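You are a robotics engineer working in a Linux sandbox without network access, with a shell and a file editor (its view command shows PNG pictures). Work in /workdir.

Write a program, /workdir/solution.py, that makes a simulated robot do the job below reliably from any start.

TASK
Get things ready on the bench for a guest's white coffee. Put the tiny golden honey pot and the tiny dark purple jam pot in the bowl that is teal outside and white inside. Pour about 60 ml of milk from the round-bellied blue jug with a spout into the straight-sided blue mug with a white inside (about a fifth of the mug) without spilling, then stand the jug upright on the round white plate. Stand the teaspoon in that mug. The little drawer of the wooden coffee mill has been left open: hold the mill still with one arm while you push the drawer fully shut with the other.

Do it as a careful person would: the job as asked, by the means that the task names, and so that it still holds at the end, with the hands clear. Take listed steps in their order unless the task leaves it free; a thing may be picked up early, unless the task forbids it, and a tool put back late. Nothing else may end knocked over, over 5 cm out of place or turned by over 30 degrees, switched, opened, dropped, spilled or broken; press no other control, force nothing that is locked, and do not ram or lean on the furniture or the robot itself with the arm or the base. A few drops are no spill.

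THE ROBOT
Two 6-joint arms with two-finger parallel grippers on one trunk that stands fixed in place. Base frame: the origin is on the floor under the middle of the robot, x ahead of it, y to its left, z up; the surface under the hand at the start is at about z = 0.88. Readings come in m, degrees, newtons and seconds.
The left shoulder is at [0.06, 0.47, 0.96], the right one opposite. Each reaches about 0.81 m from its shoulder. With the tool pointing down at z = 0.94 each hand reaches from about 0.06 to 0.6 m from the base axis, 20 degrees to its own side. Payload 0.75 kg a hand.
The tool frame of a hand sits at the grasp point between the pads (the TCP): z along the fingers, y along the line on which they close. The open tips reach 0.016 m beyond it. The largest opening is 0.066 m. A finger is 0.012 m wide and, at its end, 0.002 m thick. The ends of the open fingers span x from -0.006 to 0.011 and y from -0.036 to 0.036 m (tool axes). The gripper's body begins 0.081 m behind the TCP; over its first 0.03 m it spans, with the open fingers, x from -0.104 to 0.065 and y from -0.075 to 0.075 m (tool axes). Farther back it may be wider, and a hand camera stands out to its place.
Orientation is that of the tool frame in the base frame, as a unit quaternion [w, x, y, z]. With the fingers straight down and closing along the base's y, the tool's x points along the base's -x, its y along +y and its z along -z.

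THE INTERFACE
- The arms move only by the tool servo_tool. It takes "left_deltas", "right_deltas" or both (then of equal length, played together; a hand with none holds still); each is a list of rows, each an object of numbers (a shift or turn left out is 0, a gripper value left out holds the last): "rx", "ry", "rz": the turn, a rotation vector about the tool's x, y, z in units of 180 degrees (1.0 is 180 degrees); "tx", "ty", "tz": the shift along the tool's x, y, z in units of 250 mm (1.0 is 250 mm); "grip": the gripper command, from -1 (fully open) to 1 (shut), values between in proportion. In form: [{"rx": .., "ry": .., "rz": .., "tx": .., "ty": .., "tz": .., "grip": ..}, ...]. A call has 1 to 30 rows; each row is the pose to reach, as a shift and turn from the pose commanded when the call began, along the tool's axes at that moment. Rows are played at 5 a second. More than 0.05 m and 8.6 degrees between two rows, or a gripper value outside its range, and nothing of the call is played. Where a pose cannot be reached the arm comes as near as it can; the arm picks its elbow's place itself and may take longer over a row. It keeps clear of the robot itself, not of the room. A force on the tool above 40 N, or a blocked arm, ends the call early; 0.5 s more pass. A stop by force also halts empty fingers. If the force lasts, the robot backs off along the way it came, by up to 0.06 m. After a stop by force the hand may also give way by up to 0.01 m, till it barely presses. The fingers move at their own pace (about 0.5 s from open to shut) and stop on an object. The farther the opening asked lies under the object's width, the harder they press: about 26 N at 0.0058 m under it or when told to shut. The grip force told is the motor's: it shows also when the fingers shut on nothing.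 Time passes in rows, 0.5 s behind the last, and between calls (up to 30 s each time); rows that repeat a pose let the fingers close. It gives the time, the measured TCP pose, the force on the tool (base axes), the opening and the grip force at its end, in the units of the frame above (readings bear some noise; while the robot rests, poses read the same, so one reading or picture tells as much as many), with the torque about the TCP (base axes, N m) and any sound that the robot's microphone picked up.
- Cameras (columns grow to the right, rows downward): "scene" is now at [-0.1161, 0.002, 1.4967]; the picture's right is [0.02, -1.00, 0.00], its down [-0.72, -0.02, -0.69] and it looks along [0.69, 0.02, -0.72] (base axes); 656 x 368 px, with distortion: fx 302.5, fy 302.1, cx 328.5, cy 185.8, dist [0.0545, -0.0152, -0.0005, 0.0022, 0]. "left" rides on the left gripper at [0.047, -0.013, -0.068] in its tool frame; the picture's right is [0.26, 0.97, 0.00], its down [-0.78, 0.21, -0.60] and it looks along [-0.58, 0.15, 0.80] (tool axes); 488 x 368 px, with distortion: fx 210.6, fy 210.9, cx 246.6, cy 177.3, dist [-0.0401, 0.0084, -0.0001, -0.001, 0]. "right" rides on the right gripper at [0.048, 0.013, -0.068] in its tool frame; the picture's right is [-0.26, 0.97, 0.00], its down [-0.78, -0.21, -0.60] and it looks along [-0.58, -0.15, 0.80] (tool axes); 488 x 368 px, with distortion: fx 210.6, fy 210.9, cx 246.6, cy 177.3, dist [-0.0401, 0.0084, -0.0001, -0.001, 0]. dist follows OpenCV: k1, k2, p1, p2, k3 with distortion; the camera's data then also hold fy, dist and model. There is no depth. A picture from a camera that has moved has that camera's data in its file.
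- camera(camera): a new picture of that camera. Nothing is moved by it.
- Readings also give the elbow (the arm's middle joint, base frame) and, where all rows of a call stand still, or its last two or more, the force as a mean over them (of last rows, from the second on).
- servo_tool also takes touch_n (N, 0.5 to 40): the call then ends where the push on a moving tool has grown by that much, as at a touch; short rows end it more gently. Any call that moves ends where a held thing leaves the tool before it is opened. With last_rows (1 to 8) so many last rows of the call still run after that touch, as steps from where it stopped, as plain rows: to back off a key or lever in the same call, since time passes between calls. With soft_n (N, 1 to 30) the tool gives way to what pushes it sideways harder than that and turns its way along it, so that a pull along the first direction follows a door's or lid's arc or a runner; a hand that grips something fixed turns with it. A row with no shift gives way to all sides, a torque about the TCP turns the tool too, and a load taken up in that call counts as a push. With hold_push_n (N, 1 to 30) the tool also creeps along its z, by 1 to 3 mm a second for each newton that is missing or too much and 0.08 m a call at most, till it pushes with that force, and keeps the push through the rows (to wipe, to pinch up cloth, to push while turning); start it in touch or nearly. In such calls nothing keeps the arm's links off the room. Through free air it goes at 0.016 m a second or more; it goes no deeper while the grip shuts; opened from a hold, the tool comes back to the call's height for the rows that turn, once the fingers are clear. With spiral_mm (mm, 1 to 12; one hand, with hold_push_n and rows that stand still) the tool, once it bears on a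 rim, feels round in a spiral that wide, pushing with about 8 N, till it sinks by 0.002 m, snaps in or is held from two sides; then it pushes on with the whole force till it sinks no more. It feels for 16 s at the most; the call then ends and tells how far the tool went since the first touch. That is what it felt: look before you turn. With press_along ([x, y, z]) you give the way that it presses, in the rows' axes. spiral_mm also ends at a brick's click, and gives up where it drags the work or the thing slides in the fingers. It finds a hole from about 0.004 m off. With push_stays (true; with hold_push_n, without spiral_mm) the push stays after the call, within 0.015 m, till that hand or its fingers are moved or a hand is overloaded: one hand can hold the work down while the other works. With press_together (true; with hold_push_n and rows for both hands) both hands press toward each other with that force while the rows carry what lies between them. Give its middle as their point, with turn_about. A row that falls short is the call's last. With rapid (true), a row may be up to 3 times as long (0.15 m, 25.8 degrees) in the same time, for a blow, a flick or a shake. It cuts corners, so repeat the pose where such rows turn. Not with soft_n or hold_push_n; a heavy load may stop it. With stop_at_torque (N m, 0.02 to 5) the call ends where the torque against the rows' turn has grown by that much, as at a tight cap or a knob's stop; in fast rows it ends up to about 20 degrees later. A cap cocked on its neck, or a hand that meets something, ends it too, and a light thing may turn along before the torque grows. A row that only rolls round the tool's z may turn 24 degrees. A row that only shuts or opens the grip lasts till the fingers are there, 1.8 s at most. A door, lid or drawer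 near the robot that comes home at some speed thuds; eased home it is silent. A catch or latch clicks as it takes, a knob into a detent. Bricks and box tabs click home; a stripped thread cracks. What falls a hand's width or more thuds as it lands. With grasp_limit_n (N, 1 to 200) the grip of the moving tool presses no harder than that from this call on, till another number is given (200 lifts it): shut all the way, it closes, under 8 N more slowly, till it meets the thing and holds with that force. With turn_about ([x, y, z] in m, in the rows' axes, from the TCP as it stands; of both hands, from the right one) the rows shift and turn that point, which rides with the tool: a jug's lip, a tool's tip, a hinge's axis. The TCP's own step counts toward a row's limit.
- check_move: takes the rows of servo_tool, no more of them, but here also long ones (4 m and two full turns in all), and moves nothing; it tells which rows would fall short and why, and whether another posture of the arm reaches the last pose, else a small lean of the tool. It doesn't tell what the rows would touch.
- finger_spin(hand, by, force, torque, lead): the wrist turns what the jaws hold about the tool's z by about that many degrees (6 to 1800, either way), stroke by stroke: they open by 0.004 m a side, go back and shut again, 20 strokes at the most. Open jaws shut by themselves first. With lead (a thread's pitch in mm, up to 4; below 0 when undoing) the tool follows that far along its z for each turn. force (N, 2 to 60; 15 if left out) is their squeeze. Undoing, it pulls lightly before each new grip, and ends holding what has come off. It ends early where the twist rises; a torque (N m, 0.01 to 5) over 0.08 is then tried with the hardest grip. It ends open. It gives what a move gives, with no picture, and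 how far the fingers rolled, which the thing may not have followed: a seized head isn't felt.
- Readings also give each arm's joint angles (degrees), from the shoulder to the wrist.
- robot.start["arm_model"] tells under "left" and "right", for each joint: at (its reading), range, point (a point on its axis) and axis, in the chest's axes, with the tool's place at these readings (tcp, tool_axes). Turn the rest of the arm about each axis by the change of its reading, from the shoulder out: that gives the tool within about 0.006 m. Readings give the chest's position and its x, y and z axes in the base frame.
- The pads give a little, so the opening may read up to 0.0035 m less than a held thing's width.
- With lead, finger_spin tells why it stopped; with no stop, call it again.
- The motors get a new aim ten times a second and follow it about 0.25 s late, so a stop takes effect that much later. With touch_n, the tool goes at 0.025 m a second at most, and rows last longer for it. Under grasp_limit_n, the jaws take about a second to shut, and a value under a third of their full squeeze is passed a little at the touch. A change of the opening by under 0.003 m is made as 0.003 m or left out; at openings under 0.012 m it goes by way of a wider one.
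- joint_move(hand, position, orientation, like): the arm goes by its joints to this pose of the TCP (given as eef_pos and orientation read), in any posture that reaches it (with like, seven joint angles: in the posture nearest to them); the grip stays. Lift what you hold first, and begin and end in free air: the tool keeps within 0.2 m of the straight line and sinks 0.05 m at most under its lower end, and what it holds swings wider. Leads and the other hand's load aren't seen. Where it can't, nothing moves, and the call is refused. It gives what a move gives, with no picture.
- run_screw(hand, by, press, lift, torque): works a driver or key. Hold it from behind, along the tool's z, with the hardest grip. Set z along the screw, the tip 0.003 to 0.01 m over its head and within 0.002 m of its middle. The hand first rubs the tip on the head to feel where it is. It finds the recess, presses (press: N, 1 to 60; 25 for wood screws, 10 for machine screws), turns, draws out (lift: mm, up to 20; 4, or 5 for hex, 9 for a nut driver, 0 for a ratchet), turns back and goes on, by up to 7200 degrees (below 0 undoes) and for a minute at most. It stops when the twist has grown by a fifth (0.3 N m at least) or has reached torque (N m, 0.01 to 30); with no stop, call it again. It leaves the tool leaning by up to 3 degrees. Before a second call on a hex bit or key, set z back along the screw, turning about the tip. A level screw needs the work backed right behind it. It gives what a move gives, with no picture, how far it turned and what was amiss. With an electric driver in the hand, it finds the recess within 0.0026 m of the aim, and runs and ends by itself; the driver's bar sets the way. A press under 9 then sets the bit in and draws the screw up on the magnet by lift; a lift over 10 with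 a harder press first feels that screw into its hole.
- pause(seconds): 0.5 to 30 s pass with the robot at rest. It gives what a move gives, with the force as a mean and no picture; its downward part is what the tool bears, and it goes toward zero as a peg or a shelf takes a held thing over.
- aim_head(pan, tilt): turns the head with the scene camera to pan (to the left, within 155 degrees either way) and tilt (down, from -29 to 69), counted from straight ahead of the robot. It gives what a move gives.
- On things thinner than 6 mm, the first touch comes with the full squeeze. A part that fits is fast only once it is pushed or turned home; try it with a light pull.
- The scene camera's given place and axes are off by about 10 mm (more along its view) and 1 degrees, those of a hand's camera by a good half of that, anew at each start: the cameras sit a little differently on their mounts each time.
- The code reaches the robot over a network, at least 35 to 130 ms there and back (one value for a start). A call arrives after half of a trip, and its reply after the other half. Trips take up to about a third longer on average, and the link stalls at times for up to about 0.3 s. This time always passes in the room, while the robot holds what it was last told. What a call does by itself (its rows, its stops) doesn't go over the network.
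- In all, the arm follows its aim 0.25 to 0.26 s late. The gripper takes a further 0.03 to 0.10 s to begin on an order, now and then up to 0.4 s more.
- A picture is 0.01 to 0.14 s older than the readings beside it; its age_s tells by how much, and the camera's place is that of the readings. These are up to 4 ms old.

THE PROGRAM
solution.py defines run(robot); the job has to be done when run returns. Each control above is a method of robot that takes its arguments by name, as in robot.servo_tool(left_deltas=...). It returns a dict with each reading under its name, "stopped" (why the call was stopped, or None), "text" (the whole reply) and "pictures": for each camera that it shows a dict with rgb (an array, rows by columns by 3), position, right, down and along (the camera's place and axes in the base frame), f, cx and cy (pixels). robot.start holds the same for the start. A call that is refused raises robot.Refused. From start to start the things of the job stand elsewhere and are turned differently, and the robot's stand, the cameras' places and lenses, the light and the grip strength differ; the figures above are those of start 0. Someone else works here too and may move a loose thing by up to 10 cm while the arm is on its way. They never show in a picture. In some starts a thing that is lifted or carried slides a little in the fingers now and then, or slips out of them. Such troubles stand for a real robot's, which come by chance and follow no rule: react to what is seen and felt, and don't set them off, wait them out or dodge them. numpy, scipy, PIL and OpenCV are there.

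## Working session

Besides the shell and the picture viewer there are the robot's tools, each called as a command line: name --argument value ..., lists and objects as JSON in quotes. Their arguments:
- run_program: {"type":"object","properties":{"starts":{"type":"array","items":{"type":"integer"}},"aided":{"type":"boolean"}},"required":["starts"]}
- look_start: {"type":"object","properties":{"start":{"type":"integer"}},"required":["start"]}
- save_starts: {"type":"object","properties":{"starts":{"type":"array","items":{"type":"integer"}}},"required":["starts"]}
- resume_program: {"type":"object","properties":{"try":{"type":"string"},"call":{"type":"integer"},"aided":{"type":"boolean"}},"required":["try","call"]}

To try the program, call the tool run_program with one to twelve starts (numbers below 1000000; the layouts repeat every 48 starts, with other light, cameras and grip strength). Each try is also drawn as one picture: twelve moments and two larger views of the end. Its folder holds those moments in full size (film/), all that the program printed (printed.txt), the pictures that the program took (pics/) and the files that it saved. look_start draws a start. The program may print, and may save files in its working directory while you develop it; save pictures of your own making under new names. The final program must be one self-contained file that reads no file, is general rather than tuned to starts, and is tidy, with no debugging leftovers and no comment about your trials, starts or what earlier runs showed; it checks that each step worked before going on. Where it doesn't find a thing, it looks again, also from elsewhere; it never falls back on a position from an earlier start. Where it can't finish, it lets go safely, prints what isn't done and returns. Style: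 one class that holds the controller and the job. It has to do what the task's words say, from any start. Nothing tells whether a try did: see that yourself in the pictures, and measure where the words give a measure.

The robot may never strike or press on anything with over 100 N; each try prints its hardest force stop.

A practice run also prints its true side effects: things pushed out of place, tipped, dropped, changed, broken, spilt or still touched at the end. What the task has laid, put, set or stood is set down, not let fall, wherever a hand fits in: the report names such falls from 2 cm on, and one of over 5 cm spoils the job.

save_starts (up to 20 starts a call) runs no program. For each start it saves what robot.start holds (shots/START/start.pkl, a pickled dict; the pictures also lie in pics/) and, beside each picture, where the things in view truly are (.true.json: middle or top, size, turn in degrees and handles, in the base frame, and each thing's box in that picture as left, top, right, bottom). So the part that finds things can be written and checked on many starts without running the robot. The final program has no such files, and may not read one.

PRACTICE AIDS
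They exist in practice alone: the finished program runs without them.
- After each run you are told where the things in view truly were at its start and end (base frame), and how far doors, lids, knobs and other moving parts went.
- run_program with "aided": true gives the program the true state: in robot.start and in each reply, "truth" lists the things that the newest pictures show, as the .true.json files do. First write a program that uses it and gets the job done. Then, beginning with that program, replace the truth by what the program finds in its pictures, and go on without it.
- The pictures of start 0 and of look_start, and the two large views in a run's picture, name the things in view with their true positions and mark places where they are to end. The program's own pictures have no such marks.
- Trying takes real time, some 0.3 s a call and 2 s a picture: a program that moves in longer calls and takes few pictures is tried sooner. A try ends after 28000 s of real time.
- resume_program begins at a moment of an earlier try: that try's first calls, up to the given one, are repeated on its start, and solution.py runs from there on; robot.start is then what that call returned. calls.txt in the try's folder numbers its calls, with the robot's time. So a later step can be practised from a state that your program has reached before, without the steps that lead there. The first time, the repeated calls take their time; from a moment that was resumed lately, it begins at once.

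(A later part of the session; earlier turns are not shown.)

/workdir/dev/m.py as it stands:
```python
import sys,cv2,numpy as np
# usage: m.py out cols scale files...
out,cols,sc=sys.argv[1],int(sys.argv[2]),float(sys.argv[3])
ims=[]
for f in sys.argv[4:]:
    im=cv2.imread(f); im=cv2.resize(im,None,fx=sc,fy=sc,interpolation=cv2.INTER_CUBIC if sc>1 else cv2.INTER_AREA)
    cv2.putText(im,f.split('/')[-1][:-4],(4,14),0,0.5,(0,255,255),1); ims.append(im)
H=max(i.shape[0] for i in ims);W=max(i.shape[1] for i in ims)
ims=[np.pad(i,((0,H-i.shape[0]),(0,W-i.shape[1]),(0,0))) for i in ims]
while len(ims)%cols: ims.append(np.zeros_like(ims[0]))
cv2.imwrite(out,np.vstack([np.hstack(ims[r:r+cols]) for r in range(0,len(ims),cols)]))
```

```bash
cd /workdir; for s in 0 23; do echo == $s; grep -v "settle" runs/014_start$s/log.txt | sed 's/ \(left\|right\) joints allow.*//' | cut -c1-190 | sed -n '14,200p' | grep -v "\] t=.*\(scene\|left\|right\) .*plate" | head -$((s==0?62:70)); done
```

```text
== 0
  [11] t=5.2 cpu=4 left mug:0.87 
  [12] t=5.2 cpu=4 right mug:0.90 
  [13] t=5.2 cpu=5 scene honey:1.00 jam:1.00 spoon:0.91 
  [14] t=5.2 cpu=5 left bowl:0.83 drawer:1.00 honey:0.97 jam:0.92 mill:0.81 mug:0.86 
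    drawer [-1.82 -1.82 -1.82 -1.79 -1.74 -1.72 -1.67 -1.6  -1.54 -1.47 -1.28 -1.26 -1.14 -0.9  -0.74 -0.53 -0.52 -0.34 -0.21 -0.05  0.   -0.38 -0.56 -0.77 -1.13 -1.33]
  [16] t=5.2 cpu=6 scene mill:0.97 
  [17] t=5.2 cpu=6 left drawer:0.82 mill:0.82 
  [18] t=5.2 cpu=6 right drawer:0.75 mill:0.74 
  places plate=[ 329. -388.]/-0 bowl=[388. 442.]/-0 mug=[ 365. -106.]/-4 jug=[262.  74.]/42 mill=[554.  27.]/-102 drawer=[496.  39.]/-102 honey=[406. 208.]/0 jam=[436. 307.]/0 spoon=[ 267. -
 t=5.2 mill plan 0.029 left [[0.383, 0.63, -0.676], [-0.054, 0.005, 0.165]] 0.0 [105.  60. 315.  25.]
      #7 servo l n=11 t=15.1 p=[0.5301, 0.1052, 1.0815] w=0.034 g=0.1 F=[-9.8, 9.1, -2.0] q=[36, 19, 72, 6, 43, 11] 
  [19] t=15.1 cpu=7 left  
      #9 servo l n=2 t=16.2 p=[0.5491, 0.0878, 1.059] w=0.034 g=0.0 F=[-14.4, 11.5, -5.3] q=[37, 24, 68, 6, 42, 12] 
  [20] t=16.2 cpu=7 left  
      #11 servo l n=2 t=17.3 p=[0.566, 0.0717, 1.0384] w=0.034 g=0.1 F=[-17.0, 12.0, -3.4] q=[37, 30, 63, 6, 41, 12] 
  [21] t=17.3 cpu=7 left  
      #13 servo l n=1 t=18.4 p=[0.5662, 0.0695, 1.0405] w=0.0057 g=25.9 F=[-16.2, 12.0, 0.0] q=[37, 30, 63, 7, 41, 12] 
 t=18.4 gripped mill 0.0057 25.9
      #14 servo l n=2 t=19.3 p=[0.5673, 0.069, 1.0401] w=0.0057 g=25.8 F=[8.7, -7.0, 15.6] q=[37, 30, 63, 7, 40, 12] 
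      #15 servo r n=14 t=23.0 p=[0.4141, 0.0627, 0.9567] w=0.0 g=20.2 F=[-3.6, -7.5, 1.5] q=[66, 53, 33, -35, 77, 18] 
  [22] t=23.0 cpu=7 right  
      #17 servo r n=2 t=24.4 p=[0.4233, 0.061, 0.9605] w=0.0 g=19.7 F=[5.4, 15.0, -2.9] q=[66, 52, 36, -37, 74, 19] 
      #18 servo r n=19 t=28.8 p=[0.4624, 0.0612, 0.9542] w=0.0 g=20.1 F=[-4.0, 5.5, 5.5] q=[66, 50, 51, -60, 58, 36] 
      #19 servo r n=15 t=32.3 p=[0.465, 0.0679, 0.9528] w=0.0 g=19.7 F=[-10.9, 3.4, 6.8] q=[66, 50, 52, -64, 56, 38] 
 t=32.3 pushed 0.005 0.0212
      #20 servo r n=18 t=36.5 p=[0.4666, 0.0707, 0.9528] w=0.0 g=20.4 F=[-18.7, -7.2, 1.3] q=[66, 51, 50, -64, 56, 37] 
 t=36.5 pushed 0.012 0.0193
      #21 servo r n=21 t=41.3 p=[0.4689, 0.0729, 0.9525] w=0.0 g=19.7 F=[-24.8, -17.5, 1.6] q=[66, 51, 49, -63, 56, 36] 
 t=41.3 pushed 0.02 0.0186
      #22 servo r n=8 t=43.5 p=[0.453, 0.0562, 0.9593] w=0.0 g=19.8 F=[1.5, 0.8, -7.8] q=[65, 49, 46, -50, 64, 28] 
      #24 servo l n=1 t=44.6 p=[0.5682, 0.0697, 1.035] w=0.034 g=0.1 F=[-1.1, 0.7, 3.6] q=[37, 30, 64, 7, 40, 11] 
      #25 servo l n=7 t=46.6 p=[0.5318, 0.1071, 1.0817] w=0.034 g=0.0 F=[15.8, -13.8, 3.6] q=[36, 18, 74, 7, 42, 10] 
      #26 servo l n=11 t=49.4 p=[0.2675, 0.3586, 1.168] w=0.034 g=0.1 F=[9.1, -4.4, 7.0] q=[19, -29, 98, 11, 98, -41] 
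      #27 servo l n=1 t=51.2 p=[0.2673, 0.3588, 1.1679] w=0.0659 g=0.1 F=[-1.8, -0.1, -2.4] q=[20, -29, 98, 10, 98, -40] 
      #28 servo r n=14 t=54.6 p=[0.2761, -0.364, 1.1676] w=0.0 g=20.2 F=[2.2, 1.7, -6.5] q=[19, -29, 98, 9, 95, -43] 
      #29 servo r n=1 t=55.8 p=[0.2748, -0.3646, 1.1694] w=0.0656 g=0.0 F=[3.4, -1.4, -0.2] q=[19, -29, 98, 9, 96, -43] 
  [25] t=55.8 cpu=8 scene  
  [26] t=55.8 cpu=8 left bowl:0.81 honey:0.97 jam:0.91 mill:0.81 mug:0.88 
  [27] t=55.8 cpu=8 right bowl:0.62 drawer:0.50 honey:1.00 jam:0.85 mill:0.69 mug:0.91 spoon:0.98 
  [28] t=55.8 cpu=8 scene  
  [29] t=55.8 cpu=8 left bowl:0.79 honey:0.97 jam:0.91 mill:0.81 mug:0.88 
  [30] t=55.8 cpu=8 right bowl:0.65 drawer:0.50 honey:1.00 jam:0.85 mill:0.72 mug:0.91 spoon:0.98 
    drawer [-0.   -0.    0.   -0.03 -0.06 -0.09 -0.11 -0.14 -0.14 -0.17 -0.34 -0.35 -0.49 -0.62 -0.82 -0.98 -1.24 -1.48 -1.61 -1.88 -2.09 -2.31 -2.47 -2.7  -2.96 -3.17]
  [31] t=55.8 cpu=9 scene mill:0.96 
  [32] t=55.8 cpu=9 left mill:0.85 
  [33] t=55.8 cpu=9 right mill:0.74 
  places plate=[ 329. -388.]/-0 bowl=[388. 442.]/0 mug=[ 365. -106.]/-4 jug=[262.  74.]/43 mill=[550.  31.]/-111 drawer=[543.  34.]/-111 honey=[405. 208.]/0 jam=[436. 307.]/0 spoon=[ 267. -1
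 t=55.8 drawer gap 0.0075
 t=55.8 TROUBLE the drawer is still open
  [35] t=55.8 cpu=9 scene  
  [36] t=55.8 cpu=9 left bowl:0.81 honey:0.97 jam:0.94 mill:0.82 mug:0.87 
  [37] t=55.8 cpu=9 right bowl:0.68 honey:1.00 jam:0.92 mill:0.73 mug:0.91 spoon:0.98 
  [38] t=55.8 cpu=9 scene  
  [39] t=55.8 cpu=9 left bowl:0.81 honey:0.97 jam:0.94 mill:0.84 mug:0.85 
  [40] t=55.8 cpu=9 right bowl:0.68 honey:1.00 jam:0.92 mill:0.75 mug:0.91 spoon:0.98 
    drawer [ 0.    0.   -0.01 -0.04 -0.07 -0.1  -0.12 -0.16 -0.14 -0.2  -0.38 -0.43 -0.49 -0.63 -0.87 -1.07 -1.28 -1.47 -1.65 -1.83 -2.11 -2.25 -2.47 -2.73 -2.98 -3.25]
  [41] t=55.8 cpu=10 scene mill:0.97 
  [42] t=55.8 cpu=10 left mill:0.84 
  [43] t=55.8 cpu=10 right mill:0.73 
  places plate=[ 329. -388.]/-0 bowl=[388. 442.]/0 mug=[ 365. -106.]/-4 jug=[262.  74.]/43 mill=[550.  31.]/-111 drawer=[546.  33.]/-111 honey=[405. 208.]/-0 jam=[436. 307.]/0 spoon=[ 267. -
 t=55.8 mill plan 0.0295 left [[0.115, 0.548, -0.828], [-0.05, -0.02, 0.167]] 0.0 [120.  60. 270.   0.]
      #36 servo l n=11 t=62.3 p=[0.514, 0.1018, 1.0951] w=0.034 g=0.0 F=[-16.6, 15.7, -10.7] q=[41, 25, 54, -6, 68, 38] 
== 23
  [10] t=5.3 cpu=6 scene drawer:0.76 mill:0.82 
  [11] t=5.3 cpu=6 left drawer:0.79 mill:0.77 
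  [12] t=5.3 cpu=6 right mill:0.70 
  places plate=[ 359. -331.]/0 bowl=[394. 465.]/0 mug=[452. -87.]/88 jug=[370. 111.]/4 mill=[605.  96.]/-22 drawer=[584.  42.]/-22 honey=[341. 198.]/-0 jam=[479. 286.]/-0 spoon=[ 313. -147.]
 t=5.3 mill plan 0.0287 left [[0.469, -0.306, -0.828], [-0.049, -0.022, 0.167]] 0.0 [90. 60. 90. 25.]
      #7 servo l n=10 t=14.5 p=[0.5203, 0.1203, 1.099] w=0.0339 g=0.1 F=[-20.1, 12.2, -10.8] q=[32, 25, 53, 17, 71, -56] 
  [13] t=14.5 cpu=7 left drawer:0.91 mill:0.56 spoon:0.63 
      #9 servo l n=2 t=15.7 p=[0.5368, 0.1306, 1.1001] w=0.0339 g=0.0 F=[-22.9, 11.4, -13.0] q=[29, 28, 50, 19, 73, -60] 
      #10 servo l n=2 t=16.7 p=[0.5453, 0.1168, 1.0738] w=0.0339 g=0.1 F=[4.8, -2.2, 7.5] q=[30, 31, 50, 19, 70, -60] 
  [14] t=16.7 cpu=7 left drawer:0.78 mill:0.48 
      #12 servo l n=2 t=17.9 p=[0.5533, 0.1056, 1.049] w=0.0339 g=0.1 F=[-22.3, 14.1, -9.0] q=[31, 34, 49, 19, 68, -60] 
      #13 servo l n=1 t=18.7 p=[0.5542, 0.1041, 1.0533] w=0.0339 g=0.2 F=[3.0, -2.1, -5.0] q=[31, 33, 49, 19, 67, -59] 
      #14 servo l n=1 t=19.6 p=[0.5549, 0.1051, 1.0549] w=0.0339 g=0.1 F=[-13.9, 7.2, -3.5] q=[31, 34, 49, 19, 67, -59] 
      #15 servo l n=1 t=20.4 p=[0.5554, 0.1057, 1.052] w=0.0339 g=0.1 F=[-3.1, 1.7, 3.9] q=[31, 34, 49, 19, 68, -59] 
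  [15] t=20.4 cpu=7 left drawer:0.71 mill:0.45 
      #17 servo l n=1 t=21.4 p=[0.5534, 0.1032, 1.0509] w=0.0339 g=0.0 F=[6.8, -3.7, 7.1] q=[31, 34, 49, 19, 68, -59] 
      #18 servo l n=1 t=22.4 p=[0.553, 0.1027, 1.0503] w=0.0042 g=33.0 F=[-7.3, 4.7, 0.4] q=[31, 34, 49, 18, 68, -60] 
 t=22.4 gripped mill 0.0042 33.0
      #19 servo l n=2 t=23.4 p=[0.5525, 0.1032, 1.0501] w=0.0039 g=32.9 F=[28.7, -15.5, 10.5] q=[31, 33, 50, 18, 66, -61] 
      #20 servo r n=18 t=27.7 p=[0.5579, -0.0404, 0.9551] w=0.0 g=23.8 F=[-22.8, -16.9, -1.1] q=[35, 45, 48, 23, 57, 57] 
  [16] t=27.7 cpu=7 right  GONE mill
 t=27.7 TROUBLE the mill is not where it was
      #22 servo l n=1 t=28.9 p=[0.5505, 0.1023, 1.0499] w=0.0241 g=0.0 F=[15.0, -9.0, 3.5] q=[31, 33, 50, 19, 67, -61] 
      #23 servo l n=6 t=30.7 p=[0.528, 0.1347, 1.1072] w=0.0241 g=0.1 F=[21.9, -13.3, 7.8] q=[29, 25, 52, 19, 72, -61] 
      #24 servo r n=1 t=31.7 p=[0.5588, -0.0384, 0.9556] w=0.0199 g=0.0 F=[-0.3, 0.2, 3.7] q=[35, 45, 48, 23, 57, 57] 
      #25 servo r n=7 t=33.6 p=[0.5422, -0.0753, 1.0147] w=0.0199 g=0.0 F=[24.1, 15.4, 4.0] q=[33, 35, 55, 23, 60, 56] 
      #26 servo l n=10 t=36.2 p=[0.2621, 0.3553, 1.1722] w=0.0241 g=0.0 F=[8.1, -4.2, 9.4] q=[15, -29, 98, 17, 98, -43] 
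      #27 servo l n=1 t=37.8 p=[0.2611, 0.3562, 1.1719] w=0.0661 g=0.1 F=[5.7, -4.0, 5.2] q=[15, -29, 98, 17, 99, -43] 
      #28 servo r n=14 t=41.1 p=[0.275, -0.3553, 1.1737] w=0.0199 g=0.0 F=[9.4, 4.5, 9.1] q=[16, -28, 97, 15, 97, -39] 
      #29 servo r n=1 t=42.3 p=[0.274, -0.3567, 1.1729] w=0.0661 g=0.0 F=[8.8, 3.4, 11.0] q=[15, -28, 97, 15, 97, -39] 
  [18] t=42.3 cpu=8 scene mill:0.74 mug:0.88 
  [21] t=42.3 cpu=9 scene drawer:0.45 mill:0.93 
  [22] t=42.3 cpu=9 left drawer:0.69 mill:0.87 
  [23] t=42.3 cpu=9 right drawer:0.70 mill:0.61 
  [24] t=42.3 cpu=9 scene  
    drawer [-0.93 -0.93 -0.93 -0.93 -0.9  -0.82 -0.77 -0.69 -0.66 -0.57 -0.4  -0.35 -0.31 -0.03 -0.1   0.   -0.26 -0.16 -0.37 -0.54 -0.59 -0.69 -0.92 -0.96 -1.25 -1.29]
  [27] t=42.3 cpu=10 scene drawer:0.42 mill:0.96 
  [28] t=42.3 cpu=10 left drawer:0.92 mill:0.85 
  [29] t=42.3 cpu=10 right drawer:0.67 mill:0.57 
  places plate=[ 362. -333.]/0 bowl=[395. 463.]/0 mug=[456. -33.]/87 jug=[372. 110.]/5 mill=[603.  99.]/-18 drawer=[588.  53.]/-18 honey=[343. 196.]/0 jam=[481. 284.]/-0 spoon=[ 316. -149.]/
 t=42.3 mill plan 0.0254 left [[0.469, -0.306, -0.828], [-0.049, -0.022, 0.167]] 0.0 [75. 60.  0. 25.]
      #33 servo l n=10 t=48.5 p=[0.5222, 0.13, 1.1038] w=0.0339 g=0.0 F=[-20.6, 12.5, -12.2] q=[31, 24, 54, 15, 71, -52] 
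  [30] t=48.5 cpu=11 left drawer:0.76 mill:0.60 mug:0.69 spoon:0.42 
      #35 servo l n=1 t=49.4 p=[0.529, 0.1354, 1.1046] w=0.0339 g=0.0 F=[-21.4, 11.2, -10.4] q=[30, 25, 54, 17, 71, -55] 
      #36 servo l n=1 t=50.2 p=[0.527, 0.1315, 1.1048] w=0.0339 g=0.0 F=[-21.5, 13.5, -11.5] q=[30, 25, 52, 17, 72, -55] 
      #37 servo l n=2 t=51.2 p=[0.5383, 0.1171, 1.0758] w=0.0339 g=0.1 F=[1.3, 0.8, 4.0] q=[31, 28, 53, 17, 68, -55] 
      #38 servo l n=1 t=52.0 p=[0.5394, 0.1167, 1.074] w=0.0339 g=0.1 F=[4.3, -3.2, 6.3] q=[31, 29, 53, 17, 68, -55] 
  [31] t=52.0 cpu=11 left drawer:0.79 mill:0.46 mug:0.55 
      #40 servo l n=2 t=53.2 p=[0.5512, 0.1077, 1.047] w=0.0339 g=0.0 F=[-21.4, 13.9, -7.6] q=[32, 32, 52, 16, 66, -55] 
      #41 servo l n=1 t=54.0 p=[0.551, 0.1045, 1.0501] w=0.0339 g=0.1 F=[-3.5, 3.6, -7.6] q=[32, 32, 51, 16, 66, -55] 
  [32] t=54.0 cpu=11 left  
      #43 servo l n=1 t=55.2 p=[0.5506, 0.1034, 1.0514] w=0.0039 g=33.4 F=[-2.0, 1.9, -2.2] q=[32, 32, 51, 16, 66, -55] 
 t=55.2 gripped mill 0.0039 33.4
      #44 servo l n=2 t=56.1 p=[0.551, 0.1029, 1.0511] w=0.0039 g=33.4 F=[23.1, -14.7, 10.8] q=[32, 32, 52, 17, 65, -55] 
      #45 servo r n=14 t=59.6 p=[0.5628, -0.029, 0.9555] w=0.0 g=25.9 F=[-22.4, -17.5, -2.9] q=[38, 43, 52, 16, 48, -19] 
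  [33] t=59.6 cpu=11 right jam:0.77 
      #47 servo r n=2 t=60.8 p=[0.562, -0.0126, 0.9615] w=0.0 g=25.6 F=[-19.8, -14.2, -1.9] q=[39, 44, 52, 18, 45, -19] 
      #48 servo r n=1 t=61.5 p=[0.5629, -0.0119, 0.9632] w=0.0 g=26.0 F=[21.9, 18.9, -0.3] q=[39, 44, 52, 18, 44, -19] 
      #49 servo r n=1 t=62.3 p=[0.5611, -0.0148, 0.9644] w=0.0 g=25.6 F=[-0.5, 0.5, -7.0] q=[39, 43, 52, 18, 45, -19] 
      #50 servo r n=1 t=63.1 p=[0.5629, -0.0152, 0.9657] w=0.0 g=25.5 F=[-21.3, -17.7, -3.0] q=[38, 43, 52, 18, 45, -19] 
      #51 servo r n=16 t=66.9 p=[0.5815, 0.0255, 0.9627] w=0.0 g=25.6 F=[1.3, -0.9, 3.9] q=[40, 47, 54, 32, 25, -31] 
      #52 servo r n=11 t=69.7 p=[0.5909, 0.034, 0.9623] w=0.0 g=25.3 F=[-15.5, -15.3, 2.0] q=[40, 49, 51, 34, 23, -33] 
 t=69.7 pushed 0.005 -0.0011
      #53 servo r n=9 t=72.1 p=[0.5971, 0.0363, 0.9604] w=0.0 g=25.7 F=[-24.5, -24.3, 1.0] q=[40, 51, 48, 32, 24, -30] 
 t=72.1 pushed 0.012 -0.005
      #54 servo r n=7 t=74.1 p=[0.5733, 0.0072, 0.9675] w=0.0 g=26.2 F=[23.6, 20.3, -1.7] q=[39, 44, 53, 24, 34, -23] 
      #56 servo l n=1 t=75.2 p=[0.5516, 0.1041, 1.0524] w=0.0336 g=0.1 F=[16.6, -9.3, 6.0] q=[32, 32, 52, 17, 64, -55] 
      #57 servo l n=6 t=77.0 p=[0.5282, 0.1357, 1.1087] w=0.0336 g=0.0 F=[16.4, -12.1, 6.0] q=[30, 24, 55, 17, 70, -55] 
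      #58 servo l n=10 t=79.6 p=[0.261, 0.3555, 1.1724] w=0.0336 g=0.0 F=[8.5, -4.2, 9.0] q=[15, -30, 98, 17, 99, -44] 
      #59 servo l n=1 t=80.6 p=[0.2604, 0.3562, 1.1722] w=0.0658 g=0.2 F=[7.5, -3.4, 4.8] q=[15, -30, 98, 17, 99, -44] 
```

View /workdir/runs/014_start0/film.png

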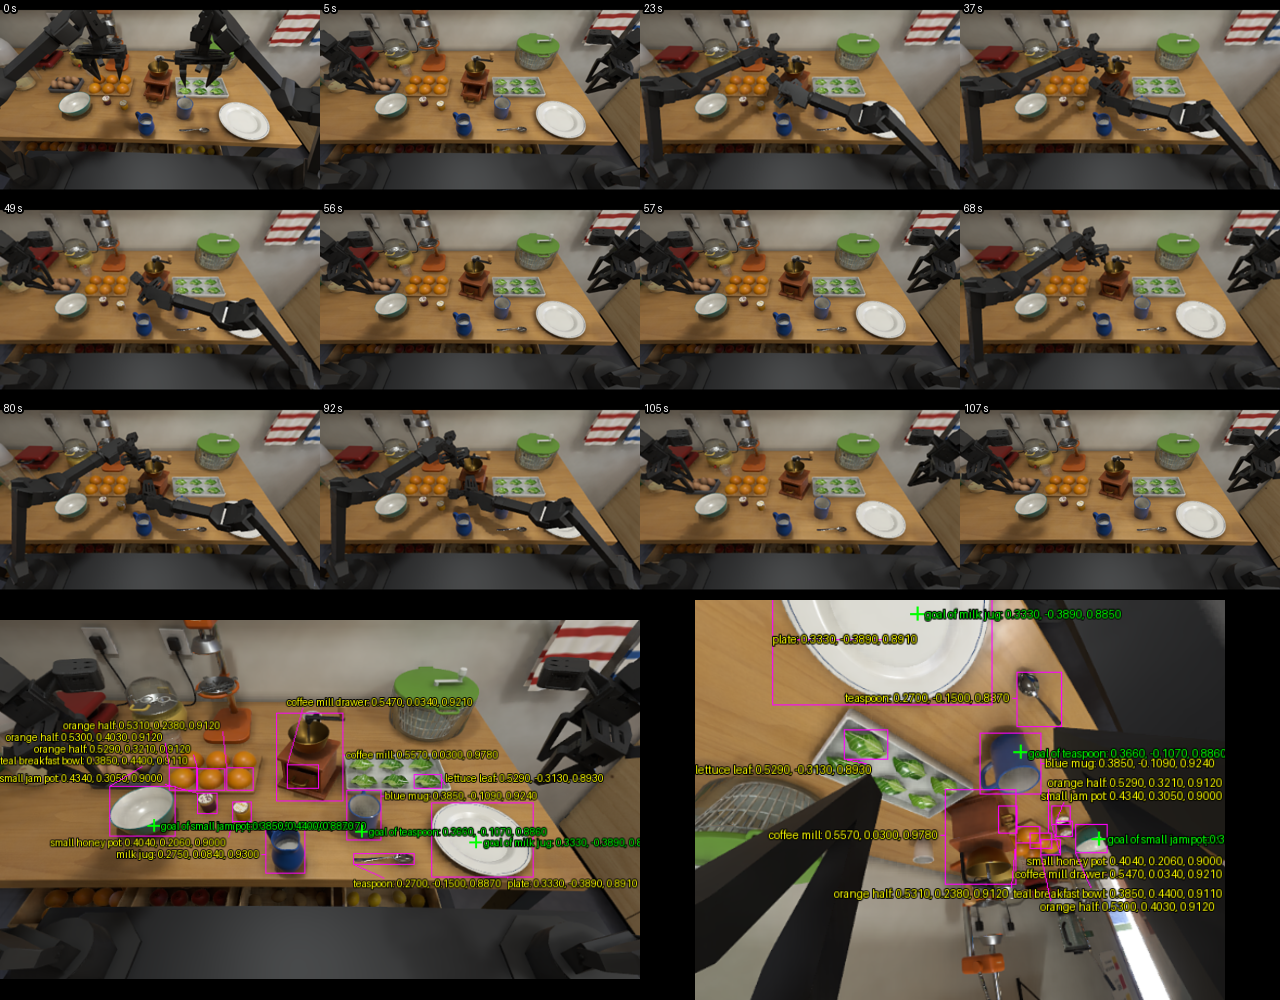

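```bash
cd /workdir; for s in 42 47; do echo == $s; grep -v "settle\|drawer \[" runs/014_start$s/log.txt | sed 's/ \(left\|right\) joints allow.*//; s/stopped in row/ROW/; s/(right hand).*40 N.*/40N/' | cut -c1-170 | sed -n '/mill plan/,$p' | grep -v "\] t=.*\(scene\|left\|right\) .*\(plate\|bowl\)" | head -40; done; cd dev;  python3 m.py v.png 3 0.55 ../runs/014_start0/ov_0{19,21,22,23}_*.jpg ../runs/014_start23/ov_016*.jpg ../runs/014_start23/ov_*shot*.jpg  ../runs/014_start47/ov_*shot*.jpg ../runs/014_start0/ov_*shot*.jpg | tail -1; ls ../runs/014_start42/ov*
```

```text
== 42
 t=5.2 mill plan 0.0246 right [[-0.47, -0.814, -0.342], [0.065, 0.074, 0.109]] 0.0 [ 90.  70. 225.  25.]
      #7 servo r n=14 t=14.6 p=[0.5677, -0.0831, 1.0029] w=0.0341 g=0.0 F=[-23.0, -11.6, -1.1] q=[22, 42, 60, 72, 63, -3] 
  [13] t=14.6 cpu=7 right  GONE mill
 t=14.6 TROUBLE the mill is not where it was
      #9 servo r n=14 t=18.1 p=[0.2715, -0.3582, 1.1717] w=0.0341 g=0.0 F=[9.8, 3.9, 10.0] q=[18, -28, 97, 11, 97, -40] 
      #10 servo r n=1 t=19.4 p=[0.2714, -0.3584, 1.1716] w=0.066 g=0.1 F=[1.0, -0.3, 2.6] q=[18, -28, 97, 11, 97, -40] 
  [15] t=19.4 cpu=7 scene drawer:0.78 mill:0.76 
  [18] t=19.4 cpu=8 scene  
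  [21] t=19.4 cpu=8 scene drawer:0.79 mill:0.79 
  [22] t=19.4 cpu=8 left drawer:0.71 mill:0.54 
  [23] t=19.4 cpu=8 right mill:0.68 
  places plate=[ 457. -310.]/-0 bowl=[489. 422.]/-0 mug=[ 478. -130.]/179 jug=[363.  29.]/-106 mill=[522.  46.]/-159 drawer=[500. 103.]/-159 honey=[356. 190.]/0 jam=[469.
 t=19.4 mill plan 0.027 right [[-0.207, -0.707, -0.676], [0.053, 0.01, 0.165]] 0.0 [ 90.  60. 270.   0.]
      #14 servo r n=12 t=24.7 p=[0.4857, -0.0298, 1.0859] w=0.0341 g=0.1 F=[-25.6, -17.7, -12.8] q=[34, 38, 40, 40, 78, -83] 
  [24] t=24.7 cpu=9 right honey:1.00 jug:0.84 
      #16 servo r n=1 t=25.7 p=[0.4839, -0.0269, 1.0878] w=0.0341 g=0.1 F=[-16.4, -12.0, -6.6] q=[35, 39, 37, 39, 79, -81] 
      #17 servo r n=1 t=26.4 p=[0.4821, -0.0264, 1.0854] w=0.0341 g=0.0 F=[30.2, 19.7, 11.3] q=[35, 39, 38, 39, 78, -81] 
      #18 servo r n=1 t=27.2 p=[0.4805, -0.0265, 1.0883] w=0.0341 g=0.1 F=[-0.8, 0.3, 0.3] q=[35, 38, 38, 39, 79, -82] 
      #19 servo r n=1 t=27.9 p=[0.4813, -0.0272, 1.0929] w=0.0341 g=0.1 F=[-27.8, -18.4, -12.7] q=[35, 39, 37, 39, 79, -81] 
      #20 servo r n=3 t=29.1 p=[0.4799, -0.0008, 1.0644] w=0.0341 g=0.1 F=[-25.3, -20.2, -10.8] q=[37, 42, 36, 39, 76, -81] 
  [25] t=29.1 cpu=9 right honey:1.00 jug:0.96 
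      #22 servo r n=2 t=30.2 p=[0.4754, 0.0223, 1.0447] w=0.0341 g=0.1 F=[-22.7, -20.9, -7.8] q=[39, 46, 33, 38, 75, -79] 
      #23 servo r n=1 t=30.9 p=[0.4788, 0.0234, 1.045] w=0.0341 g=0.0 F=[2.9, 2.1, 3.8] q=[39, 46, 32, 38, 74, -80] 
      #24 servo r n=1 t=31.8 p=[0.4787, 0.0207, 1.0544] w=0.0341 g=0.1 F=[-13.9, -9.7, -10.3] q=[39, 46, 31, 38, 75, -79] 
      #25 servo r n=1 t=32.5 p=[0.4772, 0.0197, 1.0449] w=0.0341 g=0.0 F=[26.5, 20.0, 8.0] q=[39, 46, 32, 38, 76, -79] 
  [26] t=32.5 cpu=9 right honey:0.94 
      #27 servo r n=1 t=33.7 p=[0.4764, 0.0218, 1.0383] w=0.0341 g=0.2 F=[-22.3, -16.9, -9.8] q=[39, 46, 34, 38, 74, -80] ROW 1 40N
      #28 joint r n=0 t=34.5 p=[0.4768, 0.0231, 1.0324] w=0.0341 g=0.0 F=[27.4, 22.1, 7.2] q=[39, 46, 35, 38, 73, -80]  stops so far: 1, the hardest at 40 N
 t=34.5 TROUBLE the right arm was stopped: ROW 1 40N
      #29 servo r n=1 t=35.1 p=[0.476, 0.0229, 1.0306] w=0.0538 g=0.2 F=[1.0, 0.7, 2.0] q=[39, 46, 35, 38, 73, -80] ROW 1 40N
      #30 joint r n=0 t=35.9 p=[0.4759, 0.0234, 1.03] w=0.0341 g=1.1 F=[28.5, 22.5, 9.2] q=[39, 46, 36, 38, 73, -81]  stops so far: 2, the hardest at 40 N
 t=35.9 TROUBLE the right arm was stopped: ROW 1 40N
      #31 servo r n=20 t=40.7 p=[0.2715, -0.3579, 1.1739] w=0.0541 g=0.1 F=[2.1, 0.6, -6.9] q=[19, -29, 97, 11, 97, -39] 
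      #32 servo r n=1 t=41.6 p=[0.2707, -0.3585, 1.1744] w=0.066 g=0.0 F=[0.8, 0.1, -9.8] q=[19, -29, 97, 11, 97, -39] 
== 47
 t=4.6 mill plan 0.0225 right [[-0.908, -0.243, -0.342], [0.073, 0.066, 0.109]] 0.0 [ 75.  70. 270.   0.]
      #7 servo r n=15 t=14.7 p=[0.5868, -0.0308, 1.0025] w=0.0338 g=0.1 F=[-20.7, -12.3, 0.8] q=[29, 42, 61, 72, 42, 4] 
  [13] t=14.7 cpu=7 right mill:0.72 
      #9 servo r n=1 t=15.7 p=[0.5985, -0.033, 1.0049] w=0.0338 g=0.1 F=[-24.0, -11.5, -0.8] q=[29, 44, 58, 71, 42, 5] 
      #10 servo r n=1 t=16.5 p=[0.5995, -0.0338, 1.0063] w=0.0338 g=0.0 F=[25.0, 12.5, -2.8] q=[28, 44, 57, 71, 42, 5] 
      #11 servo r n=1 t=17.2 p=[0.597, -0.0331, 1.0079] w=0.0338 g=0.0 F=[27.4, 12.9, -2.5] q=[29, 43, 58, 72, 41, 5] 
      #12 servo r n=3 t=18.4 p=[0.6056, -0.0086, 0.9966] w=0.0338 g=0.0 F=[-24.0, -15.3, -0.8] q=[30, 49, 49, 68, 42, 11] 
      #13 servo r n=1 t=19.3 p=[0.6059, -0.0065, 0.9971] w=0.0338 g=0.1 F=[-22.5, -14.6, 0.8] q=[30, 50, 48, 67, 42, 11] 
  [14] t=19.3 cpu=7 right mill:0.70 
      #15 servo r n=2 t=20.4 p=[0.6156, 0.0172, 0.9868] w=0.0338 g=0.0 F=[-27.7, -16.4, 0.2] q=[32, 57, 36, 62, 42, 19] 
      #16 servo r n=1 t=21.2 p=[0.6163, 0.0197, 0.9871] w=0.0338 g=0.1 F=[-28.9, -16.6, 1.0] q=[32, 58, 34, 61, 42, 20] 
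      #17 servo r n=1 t=22.0 p=[0.6144, 0.0196, 0.9847] w=0.0338 g=0.0 F=[31.4, 20.0, -3.4] q=[32, 58, 35, 62, 42, 19] 
      #18 servo r n=1 t=22.9 p=[0.6145, 0.0189, 0.9882] w=0.0338 g=0.1 F=[27.0, 15.0, -5.3] q=[32, 57, 35, 61, 42, 19] 
  [15] t=22.9 cpu=7 right mill:0.70 
      #20 servo r n=1 t=24.0 p=[0.6151, 0.0182, 0.9846] w=0.0338 g=0.1 F=[32.3, 18.7, -3.5] q=[32, 57, 36, 61, 41, 19] 
      #21 servo r n=1 t=25.0 p=[0.6148, 0.0186, 0.9863] w=0.0152 g=32.6 F=[27.4, 15.7, -0.2] q=[32, 57, 36, 61, 41, 19] 
 t=25.0 gripped mill 0.0152 32.6
      #22 servo r n=2 t=26.0 p=[0.6149, 0.0183, 0.9859] w=0.0152 g=33.1 F=[8.5, 3.7, 5.5] q=[32, 57, 37, 63, 41, 18] 
      #23 servo l n=18 t=30.2 p=[0.4775, 0.2105, 0.9364] w=0.0 g=24.1 F=[-10.4, 6.4, 2.0] q=[23, 12, 127, 134, 32, -58] 
  [16] t=30.2 cpu=7 left drawer:0.41 mill:0.48 
      #25 servo l n=1 t=31.1 p=[0.4798, 0.1938, 0.9424] w=0.0 g=24.5 F=[-10.2, 6.2, 2.9] q=[25, 13, 125, 136, 32, -59] 
      #26 servo l n=11 t=33.9 p=[0.5298, 0.1608, 0.9413] w=0.0 g=24.0 F=[-12.4, 7.4, 2.2] q=[26, 21, 111, 131, 28, -52] 
      #27 servo l n=9 t=36.3 p=[0.5415, 0.1537, 0.9385] w=0.0 g=24.0 F=[-20.0, 12.9, 2.5] q=[26, 24, 108, 129, 26, -50] 
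 t=36.3 pushed 0.005 -0.0035
      #28 servo l n=7 t=38.4 p=[0.5473, 0.1508, 0.9374] w=0.0 g=24.1 F=[-21.8, 14.2, 3.0] q=[26, 24, 106, 128, 26, -49] 
 t=38.4 pushed 0.012 -0.0101
      #29 servo l n=6 t=40.2 p=[0.5104, 0.1743, 0.9428] w=0.0 g=24.3 F=[13.5, -6.7, -5.5] q=[26, 18, 117, 133, 29, -55] 
      #31 servo r n=1 t=41.3 p=[0.6142, 0.0188, 0.9834] w=0.0338 g=0.1 F=[6.7, 2.6, 4.5] q=[32, 57, 37, 63, 41, 18] 
      #32 servo r n=7 t=43.3 p=[0.5918, -0.0413, 1.0074] w=0.0338 g=0.1 F=[24.8, 14.3, -2.4] q=[28, 41, 63, 74, 41, 2] 
      #33 servo l n=17 t=47.3 p=[0.2782, 0.3553, 1.1752] w=0.0 g=23.8 F=[2.0, 0.8, -9.3] q=[19, -28, 96, 11, 96, -38] 
      #34 servo l n=1 t=48.5 p=[0.2779, 0.3555, 1.1758] w=0.0661 g=0.0 F=[2.9, -1.3, -3.1] q=[19, -28, 96, 10, 96, -37] 
      #35 servo r n=15 t=52.1 p=[0.2711, -0.3592, 1.1692] w=0.0338 g=0.0 F=[9.6, 3.8, 9.9] q=[18, -28, 98, 12, 97, -41] 
      #36 servo r n=1 t=53.9 p=[0.2713, -0.36, 1.1691] w=0.0657 g=0.1 F=[-0.9, -1.9, -2.1] q=[18, -28, 98, 12, 97, -41] 
  [19] t=53.9 cpu=8 scene  
  [22] t=53.9 cpu=8 scene  
  [25] t=53.9 cpu=8 scene mill:0.68 
  [26] t=53.9 cpu=8 left mill:0.74 
  [27] t=53.9 cpu=9 right mill:0.72 
  places plate=[ 458. -256.]/-0 bowl=[365. 492.]/-0 mug=[478. -64.]/-169 jug=[403.  33.]/0 mill=[606. 114.]/-124 drawer=[603. 116.]/-124 honey=[333. 369.]/0 jam=[424. 184
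 t=53.9 drawer gap 0.003
../runs/014_start42/ov_001_left.jpg
../runs/014_start42/ov_002_right.jpg
../runs/014_start42/ov_003_scene.jpg
../runs/014_start42/ov_004_scene.jpg
../runs/014_start42/ov_005_left.jpg
../runs/014_start42/ov_006_right.jpg
../runs/014_start42/ov_007_scene.jpg
../runs/014_start42/ov_008_left.jpg
../runs/014_start42/ov_009_right.jpg
../runs/014_start42/ov_010_scene.jpg
../runs/014_start42/ov_011_left.jpg
../runs/014_start42/ov_012_right.jpg
../runs/014_start42/ov_013_right.jpg
../runs/014_start42/ov_014_scene.jpg
../runs/014_start42/ov_015_scene.jpg
../runs/014_start42/ov_016_left.jpg
../runs/014_start42/ov_017_right.jpg
../runs/014_start42/ov_018_scene.jpg
../runs/014_start42/ov_019_left.jpg
../runs/014_start42/ov_020_right.jpg
../runs/014_start42/ov_021_scene.jpg
../runs/014_start42/ov_022_left.jpg
../runs/014_start42/ov_023_right.jpg
../runs/014_start42/ov_024_right.jpg
../runs/014_start42/ov_025_right.jpg
../runs/014_start42/ov_026_right.jpg
```

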